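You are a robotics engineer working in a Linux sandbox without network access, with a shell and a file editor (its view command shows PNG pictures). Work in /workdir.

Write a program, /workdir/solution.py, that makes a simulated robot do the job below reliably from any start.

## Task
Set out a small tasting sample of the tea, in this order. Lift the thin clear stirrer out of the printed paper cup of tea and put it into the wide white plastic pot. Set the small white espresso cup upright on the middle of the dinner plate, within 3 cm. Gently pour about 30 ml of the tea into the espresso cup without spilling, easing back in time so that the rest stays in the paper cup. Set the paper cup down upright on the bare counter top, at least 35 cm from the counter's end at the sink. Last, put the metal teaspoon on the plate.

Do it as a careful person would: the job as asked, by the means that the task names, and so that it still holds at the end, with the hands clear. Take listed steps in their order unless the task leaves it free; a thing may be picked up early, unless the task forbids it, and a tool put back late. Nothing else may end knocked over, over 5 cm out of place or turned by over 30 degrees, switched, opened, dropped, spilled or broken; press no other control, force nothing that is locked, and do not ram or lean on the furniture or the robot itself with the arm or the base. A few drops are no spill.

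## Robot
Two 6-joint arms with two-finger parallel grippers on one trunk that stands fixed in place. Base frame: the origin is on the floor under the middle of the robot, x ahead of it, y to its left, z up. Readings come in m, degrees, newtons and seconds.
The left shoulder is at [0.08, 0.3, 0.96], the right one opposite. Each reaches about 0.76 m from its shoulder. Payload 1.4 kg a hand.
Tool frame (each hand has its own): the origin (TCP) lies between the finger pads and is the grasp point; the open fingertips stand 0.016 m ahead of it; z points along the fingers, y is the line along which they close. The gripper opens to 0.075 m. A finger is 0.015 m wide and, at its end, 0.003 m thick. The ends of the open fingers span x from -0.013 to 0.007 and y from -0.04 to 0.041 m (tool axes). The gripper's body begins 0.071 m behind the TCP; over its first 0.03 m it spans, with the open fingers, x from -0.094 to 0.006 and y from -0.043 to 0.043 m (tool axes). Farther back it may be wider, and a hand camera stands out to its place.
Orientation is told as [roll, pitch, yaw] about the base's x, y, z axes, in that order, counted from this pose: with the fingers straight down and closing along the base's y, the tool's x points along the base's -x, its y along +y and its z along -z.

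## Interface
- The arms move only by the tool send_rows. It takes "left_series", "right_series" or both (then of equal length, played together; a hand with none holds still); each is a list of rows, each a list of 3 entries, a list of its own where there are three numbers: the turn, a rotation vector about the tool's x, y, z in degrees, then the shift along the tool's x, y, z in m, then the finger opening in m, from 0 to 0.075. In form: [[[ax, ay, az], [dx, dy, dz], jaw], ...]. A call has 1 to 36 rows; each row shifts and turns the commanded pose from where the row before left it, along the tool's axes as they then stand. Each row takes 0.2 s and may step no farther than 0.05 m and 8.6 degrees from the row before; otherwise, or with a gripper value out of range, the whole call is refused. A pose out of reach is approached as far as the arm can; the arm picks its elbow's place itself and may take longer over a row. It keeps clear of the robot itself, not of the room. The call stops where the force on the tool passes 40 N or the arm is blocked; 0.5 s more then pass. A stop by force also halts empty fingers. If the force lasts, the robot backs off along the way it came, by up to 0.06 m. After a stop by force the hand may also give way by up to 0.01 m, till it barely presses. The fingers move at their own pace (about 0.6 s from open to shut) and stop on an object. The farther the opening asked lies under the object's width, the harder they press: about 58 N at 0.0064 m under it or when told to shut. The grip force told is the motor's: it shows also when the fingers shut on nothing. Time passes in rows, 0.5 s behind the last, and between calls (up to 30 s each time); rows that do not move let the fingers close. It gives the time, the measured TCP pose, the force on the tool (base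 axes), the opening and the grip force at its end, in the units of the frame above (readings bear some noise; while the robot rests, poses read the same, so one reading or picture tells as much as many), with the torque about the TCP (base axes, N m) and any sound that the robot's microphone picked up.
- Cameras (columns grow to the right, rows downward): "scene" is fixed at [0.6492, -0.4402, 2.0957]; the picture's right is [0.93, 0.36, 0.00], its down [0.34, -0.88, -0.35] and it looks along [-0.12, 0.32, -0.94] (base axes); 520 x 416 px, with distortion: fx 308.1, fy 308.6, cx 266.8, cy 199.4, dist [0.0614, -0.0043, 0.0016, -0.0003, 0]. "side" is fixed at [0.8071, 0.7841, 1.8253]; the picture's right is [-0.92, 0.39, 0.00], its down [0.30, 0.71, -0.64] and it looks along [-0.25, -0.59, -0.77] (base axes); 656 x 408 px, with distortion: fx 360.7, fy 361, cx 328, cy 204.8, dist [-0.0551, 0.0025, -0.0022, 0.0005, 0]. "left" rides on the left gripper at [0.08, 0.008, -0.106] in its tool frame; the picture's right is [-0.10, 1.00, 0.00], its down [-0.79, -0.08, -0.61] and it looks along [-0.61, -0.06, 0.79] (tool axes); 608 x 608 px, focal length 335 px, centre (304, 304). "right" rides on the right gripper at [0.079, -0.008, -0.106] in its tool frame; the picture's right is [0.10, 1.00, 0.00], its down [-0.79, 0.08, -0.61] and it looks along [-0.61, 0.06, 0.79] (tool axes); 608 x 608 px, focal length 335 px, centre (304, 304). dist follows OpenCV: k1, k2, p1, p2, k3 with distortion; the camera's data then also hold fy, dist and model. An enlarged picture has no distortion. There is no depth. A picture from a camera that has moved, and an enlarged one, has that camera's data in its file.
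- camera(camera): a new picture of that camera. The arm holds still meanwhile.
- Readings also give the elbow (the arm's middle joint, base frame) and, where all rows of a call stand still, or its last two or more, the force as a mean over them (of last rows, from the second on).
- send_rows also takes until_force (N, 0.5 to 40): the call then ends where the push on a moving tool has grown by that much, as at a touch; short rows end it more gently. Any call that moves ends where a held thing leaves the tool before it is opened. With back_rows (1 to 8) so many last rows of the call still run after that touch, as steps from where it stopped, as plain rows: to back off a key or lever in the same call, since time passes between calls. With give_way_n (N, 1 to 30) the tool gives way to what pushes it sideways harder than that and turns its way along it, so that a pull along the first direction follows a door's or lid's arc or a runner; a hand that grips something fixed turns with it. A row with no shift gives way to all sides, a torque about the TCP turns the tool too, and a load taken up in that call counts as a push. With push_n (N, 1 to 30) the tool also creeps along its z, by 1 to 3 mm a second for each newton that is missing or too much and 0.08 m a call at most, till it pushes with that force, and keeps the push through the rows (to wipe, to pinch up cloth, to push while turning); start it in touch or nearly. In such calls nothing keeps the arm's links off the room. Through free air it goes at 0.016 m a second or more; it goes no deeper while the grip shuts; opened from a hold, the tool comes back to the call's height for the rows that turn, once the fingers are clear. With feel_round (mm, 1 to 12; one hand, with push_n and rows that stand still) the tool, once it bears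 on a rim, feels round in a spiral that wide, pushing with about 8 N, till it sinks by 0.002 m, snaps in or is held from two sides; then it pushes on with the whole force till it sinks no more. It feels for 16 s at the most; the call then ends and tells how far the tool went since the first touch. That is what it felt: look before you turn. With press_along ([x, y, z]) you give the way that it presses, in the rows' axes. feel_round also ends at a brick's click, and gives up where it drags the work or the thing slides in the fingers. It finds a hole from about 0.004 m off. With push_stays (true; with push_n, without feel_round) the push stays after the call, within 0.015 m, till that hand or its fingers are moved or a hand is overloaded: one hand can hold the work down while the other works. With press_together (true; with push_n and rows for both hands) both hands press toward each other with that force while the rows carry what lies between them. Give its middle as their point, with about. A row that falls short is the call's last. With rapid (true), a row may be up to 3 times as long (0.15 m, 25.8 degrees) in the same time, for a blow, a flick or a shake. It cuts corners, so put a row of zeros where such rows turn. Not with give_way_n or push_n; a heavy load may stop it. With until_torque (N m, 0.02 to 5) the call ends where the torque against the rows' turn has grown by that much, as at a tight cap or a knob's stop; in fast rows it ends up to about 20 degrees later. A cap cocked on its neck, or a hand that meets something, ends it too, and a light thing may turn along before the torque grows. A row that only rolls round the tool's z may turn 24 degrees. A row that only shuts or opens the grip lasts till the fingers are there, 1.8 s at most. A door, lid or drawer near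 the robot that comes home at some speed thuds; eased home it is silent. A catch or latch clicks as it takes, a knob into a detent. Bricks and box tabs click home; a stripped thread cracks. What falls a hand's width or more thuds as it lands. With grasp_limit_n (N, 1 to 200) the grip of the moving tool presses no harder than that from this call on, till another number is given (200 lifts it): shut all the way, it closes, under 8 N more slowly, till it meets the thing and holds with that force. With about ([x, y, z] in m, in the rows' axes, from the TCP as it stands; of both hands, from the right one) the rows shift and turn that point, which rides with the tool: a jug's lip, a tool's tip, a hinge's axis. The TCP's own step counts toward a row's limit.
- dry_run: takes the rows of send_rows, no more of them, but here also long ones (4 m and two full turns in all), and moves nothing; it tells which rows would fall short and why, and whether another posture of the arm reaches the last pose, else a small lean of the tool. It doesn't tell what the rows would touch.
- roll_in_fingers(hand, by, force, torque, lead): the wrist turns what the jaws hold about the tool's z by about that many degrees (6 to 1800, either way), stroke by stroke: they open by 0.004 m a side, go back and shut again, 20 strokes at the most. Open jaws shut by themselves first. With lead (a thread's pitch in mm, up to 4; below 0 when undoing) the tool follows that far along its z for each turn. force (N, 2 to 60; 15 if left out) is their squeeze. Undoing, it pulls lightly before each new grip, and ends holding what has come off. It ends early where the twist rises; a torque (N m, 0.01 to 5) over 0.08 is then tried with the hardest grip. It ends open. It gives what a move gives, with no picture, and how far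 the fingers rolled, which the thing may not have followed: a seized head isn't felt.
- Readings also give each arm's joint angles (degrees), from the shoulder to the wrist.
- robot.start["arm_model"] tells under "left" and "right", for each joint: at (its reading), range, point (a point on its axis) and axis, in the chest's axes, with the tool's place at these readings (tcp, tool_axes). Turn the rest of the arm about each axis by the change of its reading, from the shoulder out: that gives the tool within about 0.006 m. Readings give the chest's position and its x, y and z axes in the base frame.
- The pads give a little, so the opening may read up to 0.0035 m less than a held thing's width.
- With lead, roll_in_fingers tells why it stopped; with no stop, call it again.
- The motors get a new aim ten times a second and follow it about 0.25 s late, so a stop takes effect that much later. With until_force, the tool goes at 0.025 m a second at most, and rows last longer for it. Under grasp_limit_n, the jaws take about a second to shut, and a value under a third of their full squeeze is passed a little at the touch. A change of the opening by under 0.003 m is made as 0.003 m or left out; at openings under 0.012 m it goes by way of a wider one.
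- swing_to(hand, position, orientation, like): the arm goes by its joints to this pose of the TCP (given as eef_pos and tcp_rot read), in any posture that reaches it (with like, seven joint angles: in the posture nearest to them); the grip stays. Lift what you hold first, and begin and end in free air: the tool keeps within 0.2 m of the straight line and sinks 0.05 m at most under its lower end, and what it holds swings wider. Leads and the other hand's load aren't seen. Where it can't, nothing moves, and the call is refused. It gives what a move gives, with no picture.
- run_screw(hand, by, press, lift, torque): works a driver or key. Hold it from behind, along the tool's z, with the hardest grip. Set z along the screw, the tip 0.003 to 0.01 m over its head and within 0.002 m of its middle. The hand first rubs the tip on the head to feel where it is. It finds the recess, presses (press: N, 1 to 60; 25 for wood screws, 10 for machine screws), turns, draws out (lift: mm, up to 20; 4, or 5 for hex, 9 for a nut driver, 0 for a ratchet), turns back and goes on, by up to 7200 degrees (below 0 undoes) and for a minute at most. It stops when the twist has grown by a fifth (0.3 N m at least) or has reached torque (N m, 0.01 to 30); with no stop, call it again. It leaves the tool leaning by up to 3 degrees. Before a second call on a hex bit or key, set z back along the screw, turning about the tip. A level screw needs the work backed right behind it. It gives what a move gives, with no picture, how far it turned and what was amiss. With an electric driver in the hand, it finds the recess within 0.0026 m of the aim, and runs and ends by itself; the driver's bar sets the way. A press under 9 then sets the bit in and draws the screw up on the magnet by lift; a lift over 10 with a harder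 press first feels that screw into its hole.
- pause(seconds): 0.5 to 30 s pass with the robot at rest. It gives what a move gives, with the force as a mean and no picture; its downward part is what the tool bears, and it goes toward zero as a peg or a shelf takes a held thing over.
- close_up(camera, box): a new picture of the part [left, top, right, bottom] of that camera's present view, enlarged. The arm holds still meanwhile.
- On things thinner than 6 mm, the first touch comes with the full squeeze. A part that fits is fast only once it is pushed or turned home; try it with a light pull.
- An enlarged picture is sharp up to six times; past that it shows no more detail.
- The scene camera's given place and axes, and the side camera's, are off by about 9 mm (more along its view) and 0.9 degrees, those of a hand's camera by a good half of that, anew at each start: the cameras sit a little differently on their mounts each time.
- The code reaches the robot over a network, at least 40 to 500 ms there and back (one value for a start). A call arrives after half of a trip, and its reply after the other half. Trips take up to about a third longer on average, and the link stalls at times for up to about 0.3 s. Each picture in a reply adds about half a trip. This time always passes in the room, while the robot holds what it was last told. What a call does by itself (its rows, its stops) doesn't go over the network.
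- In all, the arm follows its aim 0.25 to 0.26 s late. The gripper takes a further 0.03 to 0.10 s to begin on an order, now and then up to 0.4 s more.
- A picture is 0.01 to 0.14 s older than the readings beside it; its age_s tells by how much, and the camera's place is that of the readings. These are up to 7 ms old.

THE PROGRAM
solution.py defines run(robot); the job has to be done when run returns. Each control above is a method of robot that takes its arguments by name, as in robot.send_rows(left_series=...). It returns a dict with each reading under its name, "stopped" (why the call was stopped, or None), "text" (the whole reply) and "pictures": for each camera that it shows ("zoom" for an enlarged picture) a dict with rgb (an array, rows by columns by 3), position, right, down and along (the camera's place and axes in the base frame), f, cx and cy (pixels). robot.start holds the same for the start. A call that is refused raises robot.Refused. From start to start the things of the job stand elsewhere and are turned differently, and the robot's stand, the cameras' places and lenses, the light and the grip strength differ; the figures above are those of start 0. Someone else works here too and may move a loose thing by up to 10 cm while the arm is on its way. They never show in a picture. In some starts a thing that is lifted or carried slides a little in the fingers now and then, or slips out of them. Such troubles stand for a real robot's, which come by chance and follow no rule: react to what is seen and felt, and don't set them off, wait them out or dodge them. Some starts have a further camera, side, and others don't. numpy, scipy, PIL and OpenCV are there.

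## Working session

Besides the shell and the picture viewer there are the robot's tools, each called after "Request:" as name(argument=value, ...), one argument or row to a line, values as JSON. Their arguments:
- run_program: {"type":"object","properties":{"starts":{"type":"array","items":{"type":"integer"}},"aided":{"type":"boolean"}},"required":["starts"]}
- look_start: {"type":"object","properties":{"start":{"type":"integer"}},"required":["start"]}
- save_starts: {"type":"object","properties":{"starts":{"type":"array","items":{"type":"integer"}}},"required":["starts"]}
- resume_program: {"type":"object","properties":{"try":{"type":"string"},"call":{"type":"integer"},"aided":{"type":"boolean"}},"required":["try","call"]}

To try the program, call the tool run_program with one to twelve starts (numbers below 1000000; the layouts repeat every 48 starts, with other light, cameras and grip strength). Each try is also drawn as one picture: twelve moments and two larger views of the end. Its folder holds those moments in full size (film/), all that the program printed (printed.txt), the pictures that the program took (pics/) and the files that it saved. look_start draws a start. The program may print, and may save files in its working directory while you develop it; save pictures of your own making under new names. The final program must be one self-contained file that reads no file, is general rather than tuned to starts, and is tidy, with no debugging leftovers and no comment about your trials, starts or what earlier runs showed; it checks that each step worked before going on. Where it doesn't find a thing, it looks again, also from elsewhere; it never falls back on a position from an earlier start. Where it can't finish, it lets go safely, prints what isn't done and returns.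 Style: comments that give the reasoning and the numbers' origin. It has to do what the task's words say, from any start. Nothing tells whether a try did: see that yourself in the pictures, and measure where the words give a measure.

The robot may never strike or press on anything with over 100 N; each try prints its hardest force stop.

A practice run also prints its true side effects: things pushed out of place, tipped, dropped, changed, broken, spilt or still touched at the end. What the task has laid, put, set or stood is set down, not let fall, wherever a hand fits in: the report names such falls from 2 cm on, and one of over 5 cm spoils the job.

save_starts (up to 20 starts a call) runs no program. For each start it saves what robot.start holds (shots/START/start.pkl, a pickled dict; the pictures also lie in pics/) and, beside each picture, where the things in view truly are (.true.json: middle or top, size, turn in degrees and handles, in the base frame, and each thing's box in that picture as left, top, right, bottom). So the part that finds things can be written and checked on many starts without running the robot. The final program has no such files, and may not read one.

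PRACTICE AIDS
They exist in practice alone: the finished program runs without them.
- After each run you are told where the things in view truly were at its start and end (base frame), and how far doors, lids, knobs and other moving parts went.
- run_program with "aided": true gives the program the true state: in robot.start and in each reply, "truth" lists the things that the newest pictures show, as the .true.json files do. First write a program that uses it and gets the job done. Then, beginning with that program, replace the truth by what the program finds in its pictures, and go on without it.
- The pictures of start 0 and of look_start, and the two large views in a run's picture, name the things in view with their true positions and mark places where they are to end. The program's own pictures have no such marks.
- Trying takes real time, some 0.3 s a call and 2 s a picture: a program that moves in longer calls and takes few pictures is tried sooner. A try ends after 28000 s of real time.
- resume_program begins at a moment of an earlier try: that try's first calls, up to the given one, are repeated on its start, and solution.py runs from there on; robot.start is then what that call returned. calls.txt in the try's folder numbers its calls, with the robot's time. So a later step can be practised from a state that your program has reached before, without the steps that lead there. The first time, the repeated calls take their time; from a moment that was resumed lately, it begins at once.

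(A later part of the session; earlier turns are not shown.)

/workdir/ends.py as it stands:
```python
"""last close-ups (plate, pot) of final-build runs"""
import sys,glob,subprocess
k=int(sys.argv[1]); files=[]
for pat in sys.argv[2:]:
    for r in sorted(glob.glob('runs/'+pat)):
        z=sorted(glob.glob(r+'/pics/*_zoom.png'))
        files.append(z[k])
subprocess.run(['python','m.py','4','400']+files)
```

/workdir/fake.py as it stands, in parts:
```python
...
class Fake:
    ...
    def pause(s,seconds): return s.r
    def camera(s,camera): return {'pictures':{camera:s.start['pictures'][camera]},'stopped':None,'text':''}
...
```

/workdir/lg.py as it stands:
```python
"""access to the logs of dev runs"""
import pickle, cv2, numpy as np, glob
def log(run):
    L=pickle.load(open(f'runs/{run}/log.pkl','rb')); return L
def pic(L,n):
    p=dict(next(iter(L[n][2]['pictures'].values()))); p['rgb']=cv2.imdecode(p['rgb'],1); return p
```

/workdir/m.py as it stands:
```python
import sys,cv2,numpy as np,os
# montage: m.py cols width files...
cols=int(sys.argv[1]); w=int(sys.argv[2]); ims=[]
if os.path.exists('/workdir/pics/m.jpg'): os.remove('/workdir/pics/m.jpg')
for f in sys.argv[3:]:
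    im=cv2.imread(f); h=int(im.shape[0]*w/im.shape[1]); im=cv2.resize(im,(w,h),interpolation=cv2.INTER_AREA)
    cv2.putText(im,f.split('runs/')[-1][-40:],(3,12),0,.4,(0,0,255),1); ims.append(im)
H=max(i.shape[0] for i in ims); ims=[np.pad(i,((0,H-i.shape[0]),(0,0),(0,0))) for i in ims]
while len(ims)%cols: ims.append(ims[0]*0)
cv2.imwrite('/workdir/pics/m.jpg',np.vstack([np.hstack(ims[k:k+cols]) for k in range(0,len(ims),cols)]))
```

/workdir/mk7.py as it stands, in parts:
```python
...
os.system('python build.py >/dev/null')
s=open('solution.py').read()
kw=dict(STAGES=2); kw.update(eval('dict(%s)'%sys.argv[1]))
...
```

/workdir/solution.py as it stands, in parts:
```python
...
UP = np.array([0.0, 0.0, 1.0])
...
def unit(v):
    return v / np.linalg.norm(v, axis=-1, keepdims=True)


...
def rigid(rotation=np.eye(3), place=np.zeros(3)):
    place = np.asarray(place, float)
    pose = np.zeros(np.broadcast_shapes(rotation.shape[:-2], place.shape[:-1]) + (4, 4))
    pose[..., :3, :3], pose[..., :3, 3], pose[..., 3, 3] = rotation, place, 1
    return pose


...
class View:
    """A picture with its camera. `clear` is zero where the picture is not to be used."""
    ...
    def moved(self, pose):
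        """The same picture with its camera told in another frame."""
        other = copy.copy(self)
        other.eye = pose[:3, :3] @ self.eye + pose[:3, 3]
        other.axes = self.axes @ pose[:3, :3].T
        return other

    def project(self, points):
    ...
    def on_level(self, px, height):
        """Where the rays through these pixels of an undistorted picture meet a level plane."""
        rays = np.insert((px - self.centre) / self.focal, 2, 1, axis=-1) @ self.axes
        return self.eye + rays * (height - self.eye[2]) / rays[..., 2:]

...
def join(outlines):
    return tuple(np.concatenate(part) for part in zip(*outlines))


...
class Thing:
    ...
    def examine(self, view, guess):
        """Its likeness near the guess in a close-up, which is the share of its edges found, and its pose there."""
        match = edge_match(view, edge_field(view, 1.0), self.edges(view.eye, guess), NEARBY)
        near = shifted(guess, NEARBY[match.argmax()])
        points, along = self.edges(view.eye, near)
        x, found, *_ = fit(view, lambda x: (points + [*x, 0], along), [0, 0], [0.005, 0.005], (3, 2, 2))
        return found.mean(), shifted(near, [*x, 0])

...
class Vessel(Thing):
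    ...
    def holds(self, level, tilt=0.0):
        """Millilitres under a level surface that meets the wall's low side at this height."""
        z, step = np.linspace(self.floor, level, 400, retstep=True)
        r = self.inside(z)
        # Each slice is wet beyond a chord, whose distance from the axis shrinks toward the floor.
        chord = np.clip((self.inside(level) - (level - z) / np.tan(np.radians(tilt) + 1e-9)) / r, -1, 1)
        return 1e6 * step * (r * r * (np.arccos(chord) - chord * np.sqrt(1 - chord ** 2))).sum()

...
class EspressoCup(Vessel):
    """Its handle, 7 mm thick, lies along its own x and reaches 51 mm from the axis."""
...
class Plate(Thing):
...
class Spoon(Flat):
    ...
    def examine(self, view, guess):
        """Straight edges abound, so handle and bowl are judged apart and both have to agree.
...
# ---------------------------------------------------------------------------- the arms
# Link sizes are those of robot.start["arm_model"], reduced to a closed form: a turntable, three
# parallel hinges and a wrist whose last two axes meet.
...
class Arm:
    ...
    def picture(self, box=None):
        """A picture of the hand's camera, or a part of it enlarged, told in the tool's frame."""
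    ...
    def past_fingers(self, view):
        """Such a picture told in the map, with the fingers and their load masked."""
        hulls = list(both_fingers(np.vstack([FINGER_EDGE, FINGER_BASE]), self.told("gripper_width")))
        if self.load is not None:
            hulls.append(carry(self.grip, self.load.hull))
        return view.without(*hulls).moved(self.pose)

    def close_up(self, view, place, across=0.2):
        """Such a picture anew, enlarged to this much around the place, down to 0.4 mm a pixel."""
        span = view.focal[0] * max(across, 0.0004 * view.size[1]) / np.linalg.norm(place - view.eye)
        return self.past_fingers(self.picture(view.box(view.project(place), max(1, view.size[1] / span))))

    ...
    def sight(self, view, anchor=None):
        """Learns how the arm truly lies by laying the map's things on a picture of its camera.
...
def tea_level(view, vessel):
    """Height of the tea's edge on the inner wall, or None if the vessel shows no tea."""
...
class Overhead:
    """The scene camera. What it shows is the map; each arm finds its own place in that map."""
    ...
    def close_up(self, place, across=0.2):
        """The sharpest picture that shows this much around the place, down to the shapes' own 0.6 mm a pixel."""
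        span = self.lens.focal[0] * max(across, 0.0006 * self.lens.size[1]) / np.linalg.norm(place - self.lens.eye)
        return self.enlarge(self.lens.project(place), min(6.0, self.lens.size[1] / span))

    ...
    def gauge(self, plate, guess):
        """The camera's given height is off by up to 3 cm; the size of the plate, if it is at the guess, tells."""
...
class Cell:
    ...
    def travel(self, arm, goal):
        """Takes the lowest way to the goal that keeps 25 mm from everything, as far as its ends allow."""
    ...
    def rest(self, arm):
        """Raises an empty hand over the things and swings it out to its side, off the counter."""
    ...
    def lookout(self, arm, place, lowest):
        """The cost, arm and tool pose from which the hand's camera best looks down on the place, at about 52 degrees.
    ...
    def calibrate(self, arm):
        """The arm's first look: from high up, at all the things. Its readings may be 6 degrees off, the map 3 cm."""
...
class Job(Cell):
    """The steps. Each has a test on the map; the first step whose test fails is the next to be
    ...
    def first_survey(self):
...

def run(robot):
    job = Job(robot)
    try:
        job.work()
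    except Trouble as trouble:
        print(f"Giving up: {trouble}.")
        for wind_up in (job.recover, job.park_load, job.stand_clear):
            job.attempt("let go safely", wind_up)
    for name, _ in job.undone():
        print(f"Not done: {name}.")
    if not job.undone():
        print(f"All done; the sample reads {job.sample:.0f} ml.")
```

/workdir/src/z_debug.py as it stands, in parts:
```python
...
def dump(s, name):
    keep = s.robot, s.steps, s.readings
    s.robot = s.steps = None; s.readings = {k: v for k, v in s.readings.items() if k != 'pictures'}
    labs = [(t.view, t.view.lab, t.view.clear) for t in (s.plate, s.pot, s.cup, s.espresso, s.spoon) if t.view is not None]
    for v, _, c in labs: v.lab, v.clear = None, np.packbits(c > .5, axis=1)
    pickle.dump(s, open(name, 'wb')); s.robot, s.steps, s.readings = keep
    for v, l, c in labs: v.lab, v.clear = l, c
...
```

View /workdir/pics/m.jpg

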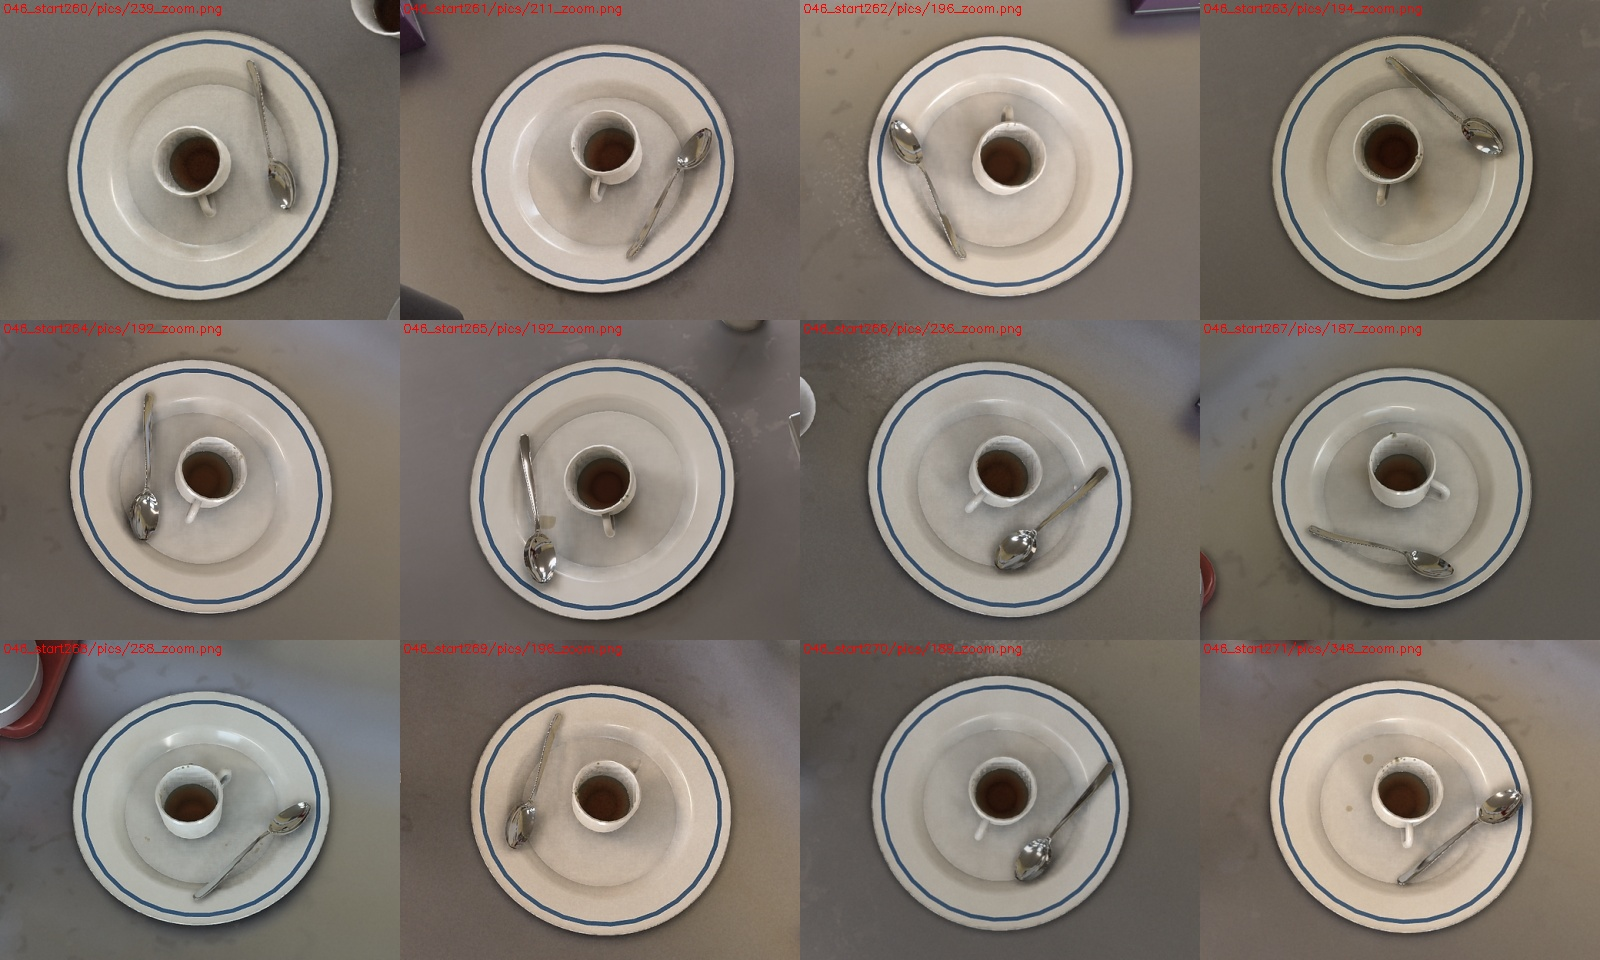

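```bash
cd /workdir; python ends.py -4 '046_*'; cp pics/m.jpg pics/m_pots.jpg; ls runs/046_start263/pics/*.png | sed 's/.*\///' | tr '\n' ' '; echo;  ls runs/046_start265/pics/*.png | sed 's/.*\///' | tr '\n' ' '
```

```text
000_left.png 000_right.png 000_scene.png 000_side.png 006_scene.png 007_zoom.png 008_zoom.png 009_scene.png 010_zoom.png 011_scene.png 012_zoom.png 013_scene.png 014_zoom.png 015_zoom.png 016_zoom.png 017_scene.png 018_zoom.png 019_zoom.png 020_zoom.png 021_zoom.png 022_zoom.png 023_zoom.png 024_zoom.png 025_zoom.png 027_scene.png 029_right.png 032_right.png 034_right.png 038_right.png 046_right.png 057_zoom.png 058_zoom.png 059_zoom.png 061_zoom.png 062_zoom.png 063_scene.png 066_right.png 068_right.png 071_right.png 076_right.png 078_right.png 081_right.png 090_zoom.png 091_zoom.png 092_zoom.png 093_zoom.png 094_zoom.png 095_scene.png 098_right.png 099_zoom.png 103_right.png 105_right.png 108_right.png 113_right.png 116_right.png 118_right.png 126_zoom.png 127_zoom.png 130_left.png 131_zoom.png 135_right.png 137_right.png 145_zoom.png 146_zoom.png 149_left.png 150_zoom.png 154_right.png 166_zoom.png 167_zoom.png 168_zoom.png 169_zoom.png 170_zoom.png 171_scene.png 173_right.png 175_right.png 182_right.png 184_right.png 194_zoom.png 195_zoom.png 196_zoom.png 197_zoom.png 198_zoom.png 199_scene.png 
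000_left.png 000_right.png 000_scene.png 000_side.png 007_scene.png 008_zoom.png 009_zoom.png 010_scene.png 011_zoom.png 012_scene.png 013_zoom.png 014_scene.png 015_zoom.png 016_zoom.png 017_scene.png 018_zoom.png 019_zoom.png 020_zoom.png 021_zoom.png 022_zoom.png 023_zoom.png 025_scene.png 027_right.png 030_right.png 033_right.png 036_right.png 044_right.png 056_zoom.png 057_zoom.png 058_zoom.png 059_zoom.png 060_zoom.png 061_scene.png 064_right.png 066_right.png 069_right.png 075_right.png 078_right.png 080_right.png 089_zoom.png 090_zoom.png 091_zoom.png 093_zoom.png 094_zoom.png 095_scene.png 097_right.png 098_zoom.png 102_right.png 104_right.png 108_right.png 113_right.png 115_right.png 118_right.png 125_zoom.png 126_zoom.png 129_left.png 130_zoom.png 134_right.png 136_right.png 143_zoom.png 144_zoom.png 147_left.png 148_zoom.png 153_right.png 162_zoom.png 163_zoom.png 164_zoom.png 165_zoom.png 166_zoom.png 167_scene.png 169_right.png 171_right.png 178_right.png 180_right.png 192_zoom.png 193_zoom.png 194_zoom.png 195_zoom.png 197_zoom.png 198_scene.png 
```

View /workdir/pics/m_pots.jpg

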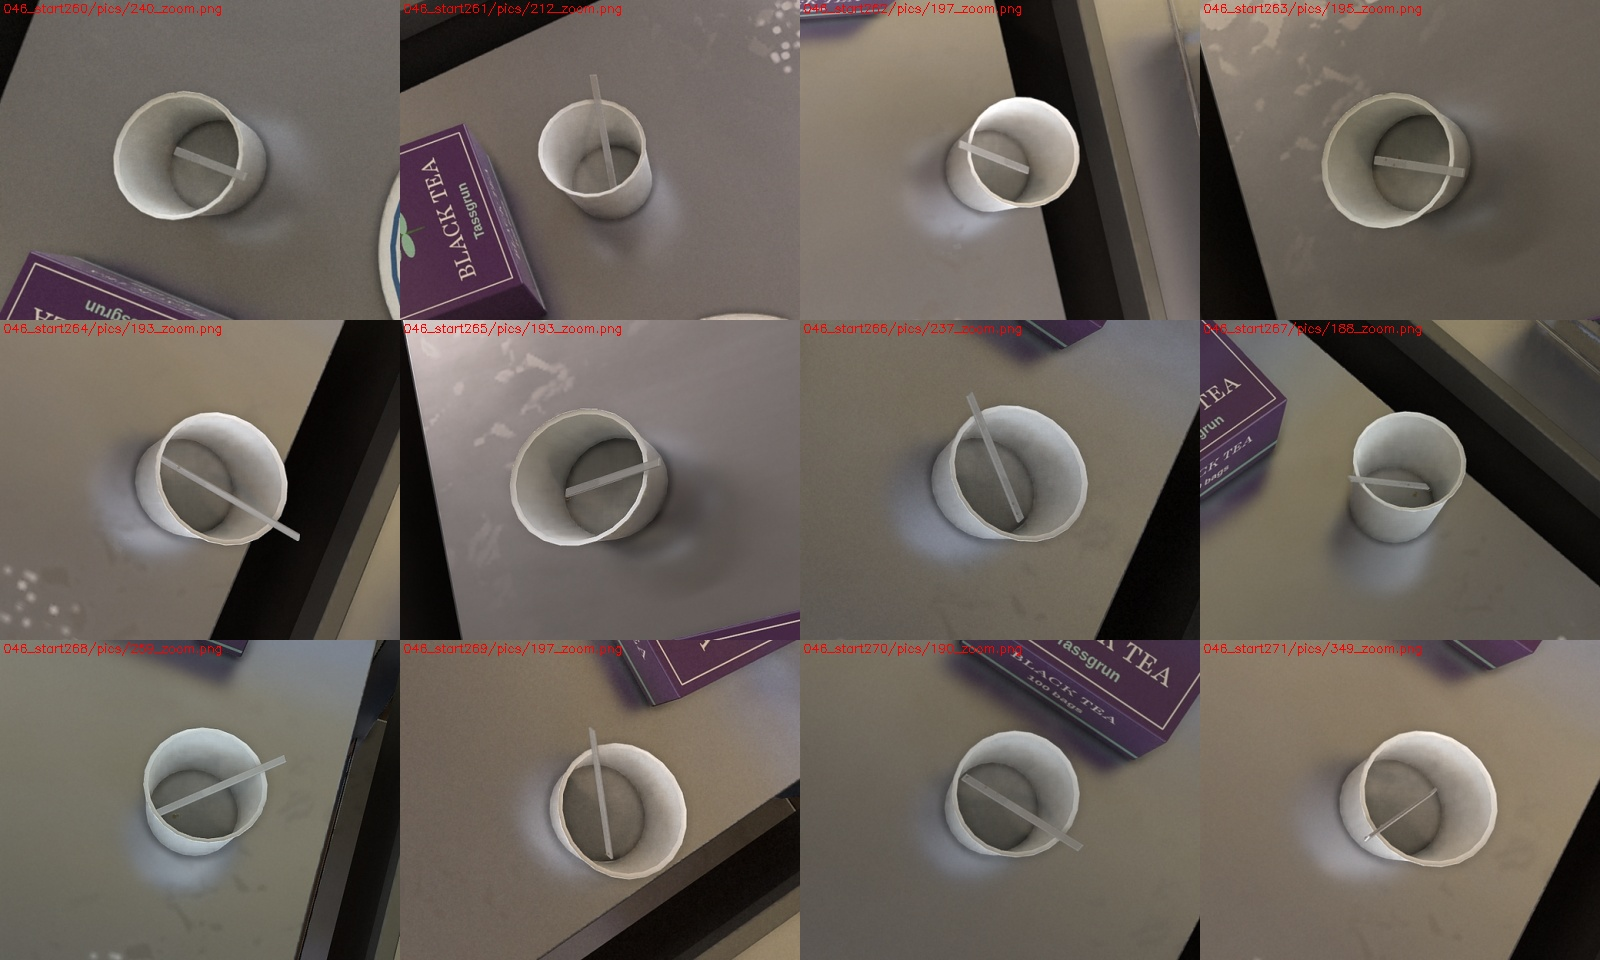

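```bash
cd /workdir; cat ex.py | head -60; cat runs/046_start263/pics/131_zoom.json; sed -n 70,135p runs/046_start263/calls.txt | tr '\n' ';'; R=runs/046_start263/pics; python m.py 4 400 $R/099_zoom.png $R/113_right.png $R/118_right.png $R/131_zoom.png $R/135_right.png $R/137_right.png $R/150_zoom.png $R/168_zoom.png
```

```text
"""all 'examine' events of dev runs, as (run, n, name, share, pose, View)"""
import glob,re,numpy as np
from lg import *
import solution as S
def events(pattern,names):
    for f in sorted(glob.glob(f'runs/{pattern}/trace.txt')):
        run=f.split('/')[1]; L=None; corr=None
        for l in open(f):
            m=re.match(r'\s+(\d+) examine ([a-z ]+) ([\d.]+) \[(.*)\] (\S+)',l)
            if not m: continue
            L=L or log(run); n=int(m[1]); pose=S.rigid(S.about(2,float(m[5])),np.array(m[4].split(),float))
            if L[n][0]!='close_up': continue
            if corr is None:
                o=S.Overhead.__new__(S.Overhead); o.correction=None
                k=[k for k in range(n) if L[k][0]=='close_up'][-1]
                o.close_up=lambda *a,k=k:S.View(pic(L,k)); o.gauge(S.Plate(),pose); corr=o.correction
            if m[2] in names and L[n][1]['camera']=='scene': yield run,n,m[2],float(m[3]),pose,S.View(pic(L,n)).moved(corr)
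def draw(view,outline,zoom=1):
    im=cv2.resize(view.rgb[:,:,::-1].astype(np.uint8),None,fx=zoom,fy=zoom,interpolation=cv2.INTER_CUBIC)
    for u in (view.project(outline[0])+.5)*zoom-.5: cv2.circle(im,(int(u[0]*16),int(u[1]*16)),12,(0,255,0),-1,cv2.LINE_AA,4)
    return im
{"position": [0.5582, -0.0131, 1.1631], "right": [0.1826, -0.5024, 0.8452], "down": [-0.9783, -0.1781, 0.1055], "along": [0.0975, -0.8462, -0.5239], "f": 894.1, "cx": 674.7, "cy": 810.7, "age_s": 0.068}70 101.5 s send_rows;71 102.8 s send_rows;72 104.9 s send_rows;73 106.8 s send_rows;74 112.0 s send_rows;75 112.2 s close_up;76 112.6 s close_up;77 113.0 s close_up;78 113.4 s close_up;79 113.9 s close_up;80 114.4 s camera;81 120.9 s send_rows;82 121.2 s camera;83 121.7 s close_up;84 126.5 s send_rows;85 129.7 s send_rows;86 129.9 s camera;87 132.3 s send_rows;88 132.6 s camera;89 134.2 s send_rows;90 136.6 s send_rows;91 136.9 s camera;92 138.5 s send_rows;93 140.8 s send_rows;94 142.8 s send_rows;95 143.0 s camera;96 146.5 s send_rows;97 146.8 s camera;98 151.6 s send_rows;99 151.8 s camera;100 154.6 s send_rows;101 156.7 s send_rows;102 158.8 s send_rows;103 162.7 s send_rows;104 165.4 s send_rows;105 165.7 s close_up;106 166.1 s close_up;107 173.6 s send_rows;108 173.8 s camera;109 174.8 s close_up;110 181.9 s send_rows;111 184.6 s send_rows;112 184.8 s camera;113 190.0 s send_rows;114 190.3 s camera;115 192.3 s send_rows;116 194.8 s send_rows;117 197.0 s send_rows;118 198.3 s send_rows;119 202.5 s send_rows;120 204.8 s send_rows;121 205.0 s close_up;122 205.4 s close_up;123 211.7 s send_rows;124 211.9 s camera;125 212.3 s close_up;126 218.2 s send_rows;127 223.5 s send_rows;128 223.7 s camera;129 227.0 s send_rows;130 229.4 s send_rows;131 230.7 s send_rows;132 232.1 s send_rows;133 233.4 s send_rows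;134 234.5 s send_rows;135 236.9 s send_rows;
```

View /workdir/pics/m.jpg

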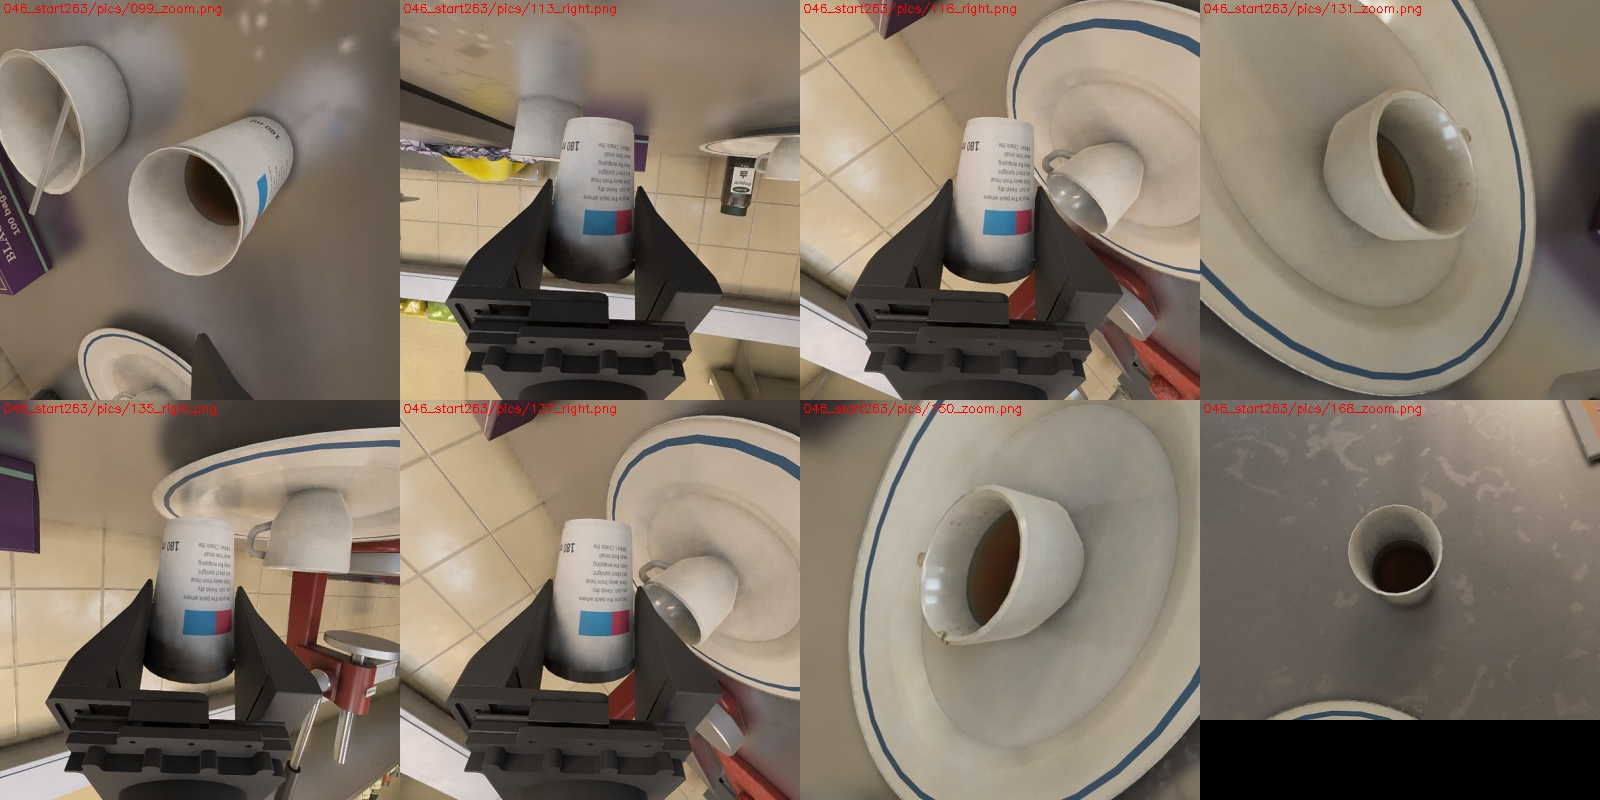

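```bash
cd /workdir; for r in runs/03[5-9]_* runs/04[0-3]_*; do if [ -f $r/trace.txt ]; then echo "== $r"; grep -E " (tilt|level|pour) " $r/trace.txt | grep -v overhead | cut -c1-120; fi; done | head -150
```

```text
== runs/035_start188
  80 level [ 0.0418 70.9482  0.    ]
  91 pour [ 70.95  57.36  65.48  82.5   55.     0.44  35.83 604.83   2.78]
  97 tilt [16.5   0.6  62.35 62.43]
  106 level [ 0.0182 17.4511  0.    ]
  106 pour [ 70.95  62.    65.48  82.5   55.     0.45  34.1  604.82   2.61]
  112 tilt [30.    0.41 65.89 65.95]
  121 level [ 0.0268 32.952   0.    ]
== runs/035_start221
  82 level [ 0.0416 70.5048  0.    ]
  93 pour [ 70.5   57.48  65.6  292.5  -65.     0.75  20.03 660.28   1.62]
  99 tilt [16.5   0.6  62.46 62.16]
  108 level [0 0 0]
  108 level [ 0.0142 11.4833  1.    ]
  108 pour [ 70.5   60.53  65.6  292.5  -65.     0.84  16.51 660.28   1.69]
  114 tilt [30.    1.43 67.03 66.89]
  123 level [ 0.0256 30.7108  0.    ]
== runs/036_start189
  80 level [ 0.0422 71.8376  0.    ]
  92 pour [ 71.84  57.12  65.22  82.5   55.     0.43  34.74 609.25   1.92]
  99 tilt [16.5   0.6  62.11 61.99]
  108 level [ 0.016  14.0338  0.    ]
  108 pour [ 71.84  60.85  65.22  82.5   55.     0.43  33.89 609.23   1.91]
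  114 tilt [30.    1.2  66.42 66.59]
  123 level [ 0.0228 25.5539  0.    ]
  123 pour [ 71.84  63.97  65.22  82.5   55.     0.43  41.27 609.27   1.9 ]
  129 tilt [30.    2.52 67.74 67.42]
  138 level [ 0.0252 29.9679  0.    ]
== runs/036_start191
  81 level [ 0.0416 70.5048  0.    ]
  92 pour [ 70.5   57.48  65.6  285.   -55.     0.42  38.58 611.37   3.39]
  99 tilt [16.5   0.6  62.46 62.58]
  108 level [ 0.0164 14.6302  0.    ]
  108 pour [ 70.5   61.37  65.6  285.   -55.     0.46  37.62 611.38   3.59]
  114 tilt [30.    0.66 66.26 66.14]
  123 level [ 0.026  31.4558  0.    ]
== runs/036_start192
  82 level [ 0.0422 71.8376  0.    ]
  93 pour [ 71.84  57.12  65.22 277.5  -65.     0.77  18.63 674.79   3.11]
  99 tilt [16.5   0.6  62.11 61.82]
  108 level [ 0.016  14.0338  0.    ]
  108 pour [ 71.84  60.85  65.22 277.5  -65.     0.85  15.03 674.79   3.01]
  114 tilt [30.    1.03 66.25 66.72]
  123 level [ 0.0256 30.7108  0.    ]
== runs/036_start196
  83 level [ 0.042  71.3925  0.    ]
  96 pour [ 71.39  57.24  65.35 270.   -75.     1.33  15.57 717.34   9.08]
  102 tilt [16.5   0.6  62.23 62.4 ]
  111 level [ 0.0148 12.3095  0.    ]
  111 pour [ 71.39  60.51  65.35 270.   -75.     1.15  20.32 717.35   9.1 ]
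  117 tilt [30.    1.68 67.03 67.45]
  126 level [ 0.0256 30.7108  0.    ]
== runs/036_start211
  84 level [ 0.0416 70.5048  0.    ]
  96 pour [ 70.5   57.48  65.6   82.5   70.     0.9   21.01 695.38   9.17]
  103 tilt [16.5   0.6  62.46 62.66]
  112 level [ 0.0182 17.4511  0.    ]
  112 pour [ 70.5   62.12  65.6   82.5   70.     0.91  20.28 695.39   9.1 ]
  118 tilt [30.    1.12 66.73 66.84]
  129 level [ 0.026  31.4558  0.    ]
== runs/036_start215
  81 level [ 0.042  71.3925  0.    ]
  92 pour [ 71.39  57.24  65.35  97.5   70.     1.17  14.53 717.92  13.38]
  98 tilt [16.5   0.6  62.23 61.95]
  107 level [ 0.0154 13.1596  0.    ]
  107 pour [ 71.39  60.74  65.35  97.5   70.     1.34   9.75 717.91  12.99]
  113 tilt [30.    1.39 66.73 67.  ]
  122 level [ 0.026  31.4558  0.    ]
== runs/036_start227
  79 level [ 0.0416 70.5048  0.    ]
  90 pour [ 70.5   57.48  65.6  285.   -60.     0.52  28.72 606.06   1.25]
  96 tilt [16.5   0.6  62.46 61.96]
  105 level [ 0.0166 14.9325  1.    ]
  105 pour [ 70.5   61.45  65.6  285.   -60.     0.5   29.88 606.05   1.22]
  111 tilt [30.    0.79 66.39 66.21]
  120 level [ 0.0254 30.3391  0.    ]
== runs/036_start232
  83 level [ 0.0416 70.5048  0.    ]
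  94 pour [ 70.5   57.48  65.6   82.5   60.     0.48  34.18 598.71  10.49]
  100 tilt [16.5   0.6  62.46 62.03]
  109 level [ 0.016  14.0338  0.    ]
  109 pour [ 70.5   61.21  65.6   82.5   60.     0.48  35.66 598.69  10.59]
  115 tilt [30.    0.78 66.39 66.3 ]
  124 level [ 0.025  29.5972  0.    ]
== runs/036_start234
  79 level [ 0.0418 70.9482  0.    ]
  91 pour [ 70.95  57.36  65.48 285.   -60.     0.49  39.24 642.12   1.02]
  97 tilt [16.5   0.6  62.35 62.48]
  106 level [0 0 0]
  106 level [ 0.0162 14.3306  1.    ]
  106 pour [ 70.95  61.17  65.48 285.   -60.     0.53  33.23 642.12   1.13]
  112 tilt [30.    2.45 67.93 67.99]
  121 level [ 0.0282 35.5905  0.    ]
== runs/036_start235
  82 level [ 0.0422 71.8376  0.    ]
  94 pour [ 71.84  57.12  65.22  97.5   60.     0.59  26.19 610.35   3.44]
  100 tilt [16.5   0.6  62.11 62.2 ]
  110 level [0.0124 9.1439 0.    ]
  110 pour [ 71.84  59.56  65.22  97.5   60.     0.57  27.89 610.33   3.48]
  116 tilt [30.    2.55 67.77 68.07]
  125 level [ 0.0284 35.9696  0.    ]
== runs/038_start227
  0 pour [ 70.5   57.48  65.6  285.   -60.     0.49  34.19 606.06   1.25]
  6 tilt [16.5   0.6  62.46 62.43]
  15 level [ 0.0174 16.1693  0.    ]
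  6 tilt [16.5   0.6  62.46 62.43] sample 16.2 puddle 0.0 cm2
  15 pour [ 70.5   61.78  65.6  285.   -60.     0.5   33.35 606.07   1.21]
  21 tilt [30.    0.78 66.38 66.07]
  30 level [ 0.0256 30.7108  0.    ]
  21 tilt [30.    0.78 66.38 66.07] sample 30.7 puddle 0.0 cm2
== runs/039_start234
  0 pour [ 70.95  57.36  65.48  90.    60.     0.54  38.93 642.12   1.02]
  6 tilt [16.5   0.6  62.35 62.49]
  15 level [0 0 0]
  15 level [0.013  9.9008 1.    ]
  6 tilt [16.5   0.6  62.35 62.49] sample 9.9 puddle 0.0 cm2
  15 pour [ 70.95  59.99  65.48  90.    60.     0.49  37.03 642.12   1.08]
  21 tilt [30.    2.62 68.1  68.48]
  30 level [ 0.0266 32.5772  0.    ]
  21 tilt [30.    2.62 68.1  68.48] sample 32.6 puddle 0.0 cm2
== runs/040_start188
  0 pour [ 70.95  57.36  65.48  82.5   55.     0.44  38.24 604.83   2.78]
  6 tilt [16.5   0.6  62.35 62.56]
  15 level [ 0.0196 19.8047  0.    ]
  6 tilt [16.5   0.6  62.35 62.56] sample 19.8 puddle 0.1 cm2
  15 pour [ 70.95  62.64  65.48  82.5   55.     0.45  37.11 604.82   2.62]
  21 tilt [30.   -0.03 65.44 65.71]
  30 level [ 0.0264 32.2028  0.    ]
  21 tilt [30.   -0.03 65.44 65.71] sample 32.2 puddle 0.1 cm2
== runs/041_start236
Not done: pour the sample.
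== runs/042_start240
== runs/042_start244
== runs/043_start244
== runs/043_start247
```

```bash
cd /workdir; cat > lv.py <<'E'
"""tea levels in a final-build run, from the scene camera's close-ups"""
import sys,glob,json,re,numpy as np,cv2
import solution as S
def load(f):
    d=json.load(open(f[:-3]+'json')); d['rgb']=cv2.imread(f)[:,:,::-1].copy(); return S.View(d)
for r in sorted(glob.glob('runs/'+sys.argv[1])):
    eye=np.array(json.load(open(r+'/pics/000_scene.json'))['position']); out=[]
    corr=None
    for f in sorted(glob.glob(r+'/pics/*_zoom.png')):
        v=load(f)
        if np.linalg.norm(v.eye-eye)>.01: continue
        mid=v.on_level(v.size/2-.5,S.COUNTER+.03)
        if corr is None:
            o=S.Overhead.__new__(S.Overhead); o.correction=None; o.close_up=lambda *a:v
            o.gauge(S.Plate(),S.rigid(place=[*mid[:2],S.COUNTER])); corr=o.correction
            if corr is None: continue
        v=v.moved(corr); mid=v.on_level(v.size/2-.5,S.COUNTER+.03)
        for T,z in ((S.PaperCup,0),(S.EspressoCup,.005)):
            t=T(); s,t.pose=t.examine(v,S.rigid(place=[*mid[:2],S.COUNTER+z]))
            if s>.7:
                l=S.tea_level(v,t)
                if l: out.append(f'{t.name[0]}{f[-12:-9]}:{t.holds(l):.0f}')
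    print(r[5:],' '.join(out),'|',open(r+'/printed.txt').read().strip().splitlines()[-1][-8:])
E
python lv.py '04[56]_*'
```

```text
045_start250 p014:71 p057:69 p090:68 e124:10 e125:10 e142:33 e143:33 e160:33 p162:46 e163:33 e191:33 p193:45 e194:33 | s 32 ml.
045_start259 p014:71 p061:70 p095:70 e129:14 e130:14 e147:32 e148:32 e166:33 e169:32 e188:33 e191:32 e214:33 e218:33 e251:33 e254:32 | s 31 ml.
046_start260 p015:71 p057:70 p090:70 e125:16 e126:16 e143:32 e144:32 e162:32 p164:41 e165:32 e184:33 p186:41 e187:33 e204:33 p206:41 e207:33 e239:33 p241:41 e242:33 | s 33 ml.
046_start261 p014:72 p058:70 p091:70 e124:13 e125:13 e142:25 e143:25 e160:31 e161:31 e178:31 p180:42 e181:32 e211:31 p213:42 e214:32 | s 31 ml.
046_start262 p016:72 p058:71 p093:71 e127:14 e128:14 e145:34 e146:33 e163:34 p165:50 e166:33 e196:34 p198:50 e199:33 | s 31 ml.
046_start263 p016:69 p059:67 p092:67 e126:14 e127:14 e145:38 e146:39 e166:39 p168:34 e169:39 e194:39 p196:35 e197:39 | s 39 ml.
046_start264 p015:71 p058:69 p093:69 e127:14 e128:14 e145:30 e146:30 e163:30 p165:49 e166:30 e192:30 p194:44 e195:30 | s 30 ml.
046_start265 p058:73 p091:73 e125:19 e126:19 e143:33 e144:34 e162:33 p164:45 e165:34 e192:33 p194:45 e195:34 | s 33 ml.
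046_start266 p015:73 p057:70 p081:70 p118:71 e150:18 e151:18 e169:33 e170:33 e187:34 p189:43 e190:33 e207:34 p209:42 e210:33 e236:34 p238:42 e239:33 | s 33 ml.
046_start267 p014:74 p055:72 p087:72 e121:19 e122:19 e139:30 e140:30 e157:30 p159:48 e160:30 e187:30 p189:49 e190:30 | s 30 ml.
046_start268 p014:72 p064:70 p099:71 e134:17 e135:17 e153:35 e154:35 e173:35 p175:38 e176:34 e195:35 p197:40 e198:35 e229:35 p231:40 e232:34 e258:35 p260:38 e261:35 | s 34 ml.
046_start269 p015:79 p060:72 p094:74 e129:18 e130:18 e147:35 e148:35 e167:36 p169:49 e170:35 e196:36 p198:49 e199:35 | s 33 ml.
046_start270 p014:69 p055:68 p088:67 e141:31 p160:47 p191:47 e193:31 | s 31 ml.
046_start271 p014:74 p050:71 p086:72 p114:72 p148:72 p182:72 p204:72 p236:72 e267:10 e268:10 e284:27 e285:27 e301:32 e302:32 e319:33 p321:47 e322:32 e348:33 p350:47 e351:32 | s 31 ml.
```

```bash
cd /workdir; cp solution.py final_046.py; cat > mk8.py <<'E'
s=open('final_046.py').read()
s+='''

def run(robot):
    job = Job.__new__(Job)
    class R:
        def __init__(s): 
            s.start=dict(robot.start)
            if "scene" not in s.start.get("pictures",{}): s.start["pictures"]=robot.camera(camera="scene")["pictures"]
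            if "left_eef_pos" not in s.start: s.start={**robot.pause(seconds=0.5),**s.start}
        def __getattr__(s,k): return getattr(robot,k)
    r=R()
    if "arm_model" not in r.start: r.start["arm_model"]=MODEL
    job = Job(r)
    job.first_survey()
    for arm in job.arms:
        with suppress(Trouble): job.calibrate(arm); job.rest(arm)
    for v in (job.cup, job.espresso):
        for arm in job.arms:
            cost,_,tool=job.lookout(arm, v.place+(v.height-0.02)*UP, 0.2)
            if np.isinf(cost): continue
            job.travel(arm,tool)
            view=arm.picture(); seen=copy.copy(v)
            if arm.sight(view).fits:
                seen.view=arm.close_up(arm.past_fingers(view), v.place+(v.height-0.02)*UP)
                share,seen.pose=v.examine(seen.view,v.pose)
                l=tea_level(seen.view,seen)
                print(v.name,arm.side,round(share,2),l,l and round(v.holds(l),1))
            job.rest(arm)
'''
import pickle,numpy as np
m=pickle.load(open('shots/0/start.pkl','rb'))['arm_model']
def plain(x):
    if isinstance(x,dict): return {k:plain(v) for k,v in x.items()}
    return np.asarray(x).tolist()
s+='\nMODEL='+repr(plain(m))+'\n'
open('solution.py','w').write(s)
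E
python mk8.py && python -c "import solution"; tail -2 runs/046_start263/calls.txt runs/046_start262/calls.txt 2>/dev/null || for r in 263 262 268 270; do tail -n 2 runs/046_start$r/calls.txt; done; cat mk7.py | head -40
```

```text
168 288.4 s close_up
169 289.3 s camera
167 345.2 s close_up
168 346.6 s camera
226 365.2 s close_up
227 365.9 s camera
164 275.3 s close_up
165 276.2 s camera
import sys,os,glob,base64,zlib,re
os.system('python build.py >/dev/null')
s=open('solution.py').read()
kw=dict(STAGES=2); kw.update(eval('dict(%s)'%sys.argv[1]))
s+='\nSTATES=%r\n'%[base64.b64encode(zlib.compress(open(f,'rb').read())).decode() for f in glob.glob('rp/0*.pkl')]+''.join('%s=%r\n'%kv for kv in kw.items())+open('src/p7.py').read()
open('solution.py','w').write(s); print(len(s))
```

Request:
resume_program(
  try="046_start263",
  call=169,
)

```text
start 263: the program ran to its end; ended at 374 s after 41 calls; force stops 0; side effects: none; picture: runs/047_start263/film.png
truly, at the start (base frame, m): deli pot middle [0.667, -0.469, 0.881], turned -126.0 degrees; espresso cup middle [0.395, -0.194, 0.878], turned -69.0 degrees; dinner plate middle [0.739, -0.148, 0.862], turned -75.0 degrees; paper cup middle [0.55, -0.398, 0.894], turned -90.0 degrees; cooled counter top top [0.71, 0.65, 0.85], turned -90.0 degrees; teaspoon middle [0.379, -0.563, 0.857], turned -8.0 degrees; ham pack middle [0.43, 0.25, 0.855], turned -90.0 degrees; cooled counter defrost button middle [0.322, -0.441, 0.678], slid to -0.0 (shut 0.0, open 0.004); mince portion middle [0.66, 0.37, 0.889], turned 56.0 degrees; cooled counter standby button middle [0.322, -0.441, 0.663], slid to -0.0 (shut 0.0, open 0.004); mince portion middle [0.66, 0.47, 0.889], turned 67.0 degrees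; prep board middle [0.71, 0.47, 0.859], turned -88.0 degrees; mince portion middle [0.66, 0.57, 0.889], turned -174.0 degrees; mince portion middle [0.76, 0.47, 0.889], turned -101.0 degrees; deep steel pan middle [0.592, -0.818, 0.94], turned -1.0 degrees
truly, at the end (base frame, m): drink stirrer middle [0.676, -0.458, 0.891], turned -26.0 degrees; deli pot middle [0.667, -0.469, 0.881], turned -126.0 degrees; espresso cup middle [0.735, -0.157, 0.883], turned -31.0 degrees; dinner plate middle [0.739, -0.148, 0.862], turned -75.0 degrees; paper cup middle [0.551, -0.022, 0.894], turned -45.0 degrees; cooled counter top top [0.71, 0.65, 0.85], turned -90.0 degrees; teaspoon middle [0.702, -0.093, 0.873], turned 31.0 degrees
truly, parts that move: cooled counter defrost button slides from 0 (shut) to 4 (open) mm: -0 at the start, -0 to -0 on the way, -0 at the end; cooled counter standby button slides from 0 (shut) to 4 (open) mm: -0 at the start, -0 to -0 on the way, -0 at the end; burger press ram slides from 0 (shut) to 97 (open) mm: -0 at the start, -0 to -0 on the way, -0 at the end; burger press lever turns from 0 (shut) to 92 (open) degrees: -0 at the start, -0 to -0 on the way, -0 at the end
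paper cup right 0.83 0.025399999999999964 37.4
paper cup left 0.86 0.025799999999999962 38.1
espresso cup right 0.85 0.029599999999999956 38.3
espresso cup left 0.85 0.029799999999999955 38.6
```

```bash
cd /workdir; tail -n 1 runs/046_start264/calls.txt
```

```text
167 287.7 s camera
```

Request:
resume_program(
  try="046_start264",
  call=167,
)

```text
start 264: the program ran to its end; ended at 369 s after 41 calls; force stops 0; side effects: none; picture: runs/048_start264/film.png
truly, at the start (base frame, m): drink stirrer middle [0.559, -0.505, 0.907], turned -92.0 degrees; deli pot middle [0.653, -0.638, 0.881], turned 147.0 degrees; espresso cup middle [0.373, -0.271, 0.878], turned -172.0 degrees; dinner plate middle [0.663, -0.264, 0.862], turned 92.0 degrees; paper cup middle [0.55, -0.498, 0.894], turned -90.0 degrees; cooled counter top top [0.71, 0.55, 0.85], turned -90.0 degrees; teaspoon middle [0.445, -0.632, 0.857], turned -155.0 degrees; ham pack middle [0.43, 0.15, 0.855], turned -90.0 degrees; cooled counter defrost button middle [0.322, -0.541, 0.678], slid to -0.0 (shut 0.0, open 0.004); mince portion middle [0.66, 0.27, 0.889], turned 56.0 degrees; cooled counter standby button middle [0.322, -0.541, 0.663], slid to -0.0 (shut 0.0, open 0.004); mince portion middle [0.66, 0.37, 0.889], turned 67.0 degrees; mince portion middle [0.66, 0.47, 0.889], turned -174.0 degrees; prep board middle [0.71, 0.37, 0.859], turned -88.0 degrees; mince portion middle [0.76, 0.37, 0.889], turned -101.0 degrees; mince portion middle [0.76, 0.47, 0.889], turned 175.0 degrees
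truly, at the end (base frame, m): drink stirrer middle [0.649, -0.651, 0.892], turned -134.0 degrees; deli pot middle [0.653, -0.639, 0.881], turned 146.0 degrees; espresso cup middle [0.658, -0.266, 0.883], turned -175.0 degrees; dinner plate middle [0.663, -0.264, 0.862], turned 91.0 degrees; paper cup middle [0.5, -0.086, 0.894], turned -41.0 degrees; cooled counter top top [0.71, 0.55, 0.85], turned -90.0 degrees; teaspoon middle [0.654, -0.213, 0.867], turned -156.0 degrees
truly, parts that move: cooled counter defrost button slides from 0 (shut) to 4 (open) mm: -0 at the start, -0 to -0 on the way, -0 at the end; cooled counter standby button slides from 0 (shut) to 4 (open) mm: -0 at the start, -0 to -0 on the way, -0 at the end; burger press ram slides from 0 (shut) to 97 (open) mm: -0 at the start, -0 to -0 on the way, -0 at the end; burger press lever turns from 0 (shut) to 92 (open) degrees: -0 at the start, -0 to -0 on the way, -0 at the end
paper cup right 0.69 0.030599999999999954 47.4
paper cup left 0.77 0.030599999999999954 47.4
espresso cup right 0.86 0.025199999999999962 30.0
espresso cup left 0.86 0.025199999999999962 30.0
```

```bash
cd /workdir; cp final_046.py solution.py; cat > fl3.py <<'E'
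import sys,glob,json,re,numpy as np,cv2
import solution as S
def load(f):
    d=json.load(open(f[:-3]+'json')); d['rgb']=cv2.imread(f)[:,:,::-1].copy(); return S.View(d)
ims=[];keep=[]
for r in sorted(glob.glob('runs/'+sys.argv[1])):
    eye=np.array(json.load(open(r+'/pics/000_scene.json'))['position']); corr=None; n=0
    for f in sorted(glob.glob(r+'/pics/*_zoom.png')):
        v=load(f)
        if np.linalg.norm(v.eye-eye)>.01: continue
        mid=v.on_level(v.size/2-.5,S.COUNTER+.03)
        if corr is None:
            o=S.Overhead.__new__(S.Overhead); o.correction=None; o.close_up=lambda *a:v
            o.gauge(S.Plate(),S.rigid(place=[*mid[:2],S.COUNTER])); corr=o.correction
            if corr is None: continue
        v=v.moved(corr); mid=v.on_level(v.size/2-.5,S.COUNTER+.03)
        if v.focal[0]<1700: continue
        t=S.EspressoCup(); s,t.pose=t.examine(v,S.rigid(place=[*mid[:2],S.COUNTER]))
        if s>.75 and not S.tea_level(v,t):
            keep.append((f,v,t.pose)); 
            c=v.project(t.place+.03*S.UP).astype(int); im=v.rgb[max(c[1]-65,0):c[1]+65,max(c[0]-65,0):c[0]+65,::-1]
            im=cv2.resize(im,(400,400),interpolation=cv2.INTER_CUBIC); im=cv2.normalize(im,None,0,255,cv2.NORM_MINMAX)
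            cv2.putText(im,f[5:17]+' %.0f'%np.degrees(np.arccos(S.unit(v.eye-t.place)[2])),(3,14),0,.5,(0,0,255)); ims.append(im); break
import pickle; pickle.dump(keep,open('esp.pkl','wb'))
while len(ims)%4: ims.append(0*ims[0])
cv2.imwrite('pics/m.jpg',np.vstack([np.hstack(ims[k:k+4]) for k in range(0,len(ims),4)]))
E
python fl3.py '046_*'
```

```text
(no output)
```

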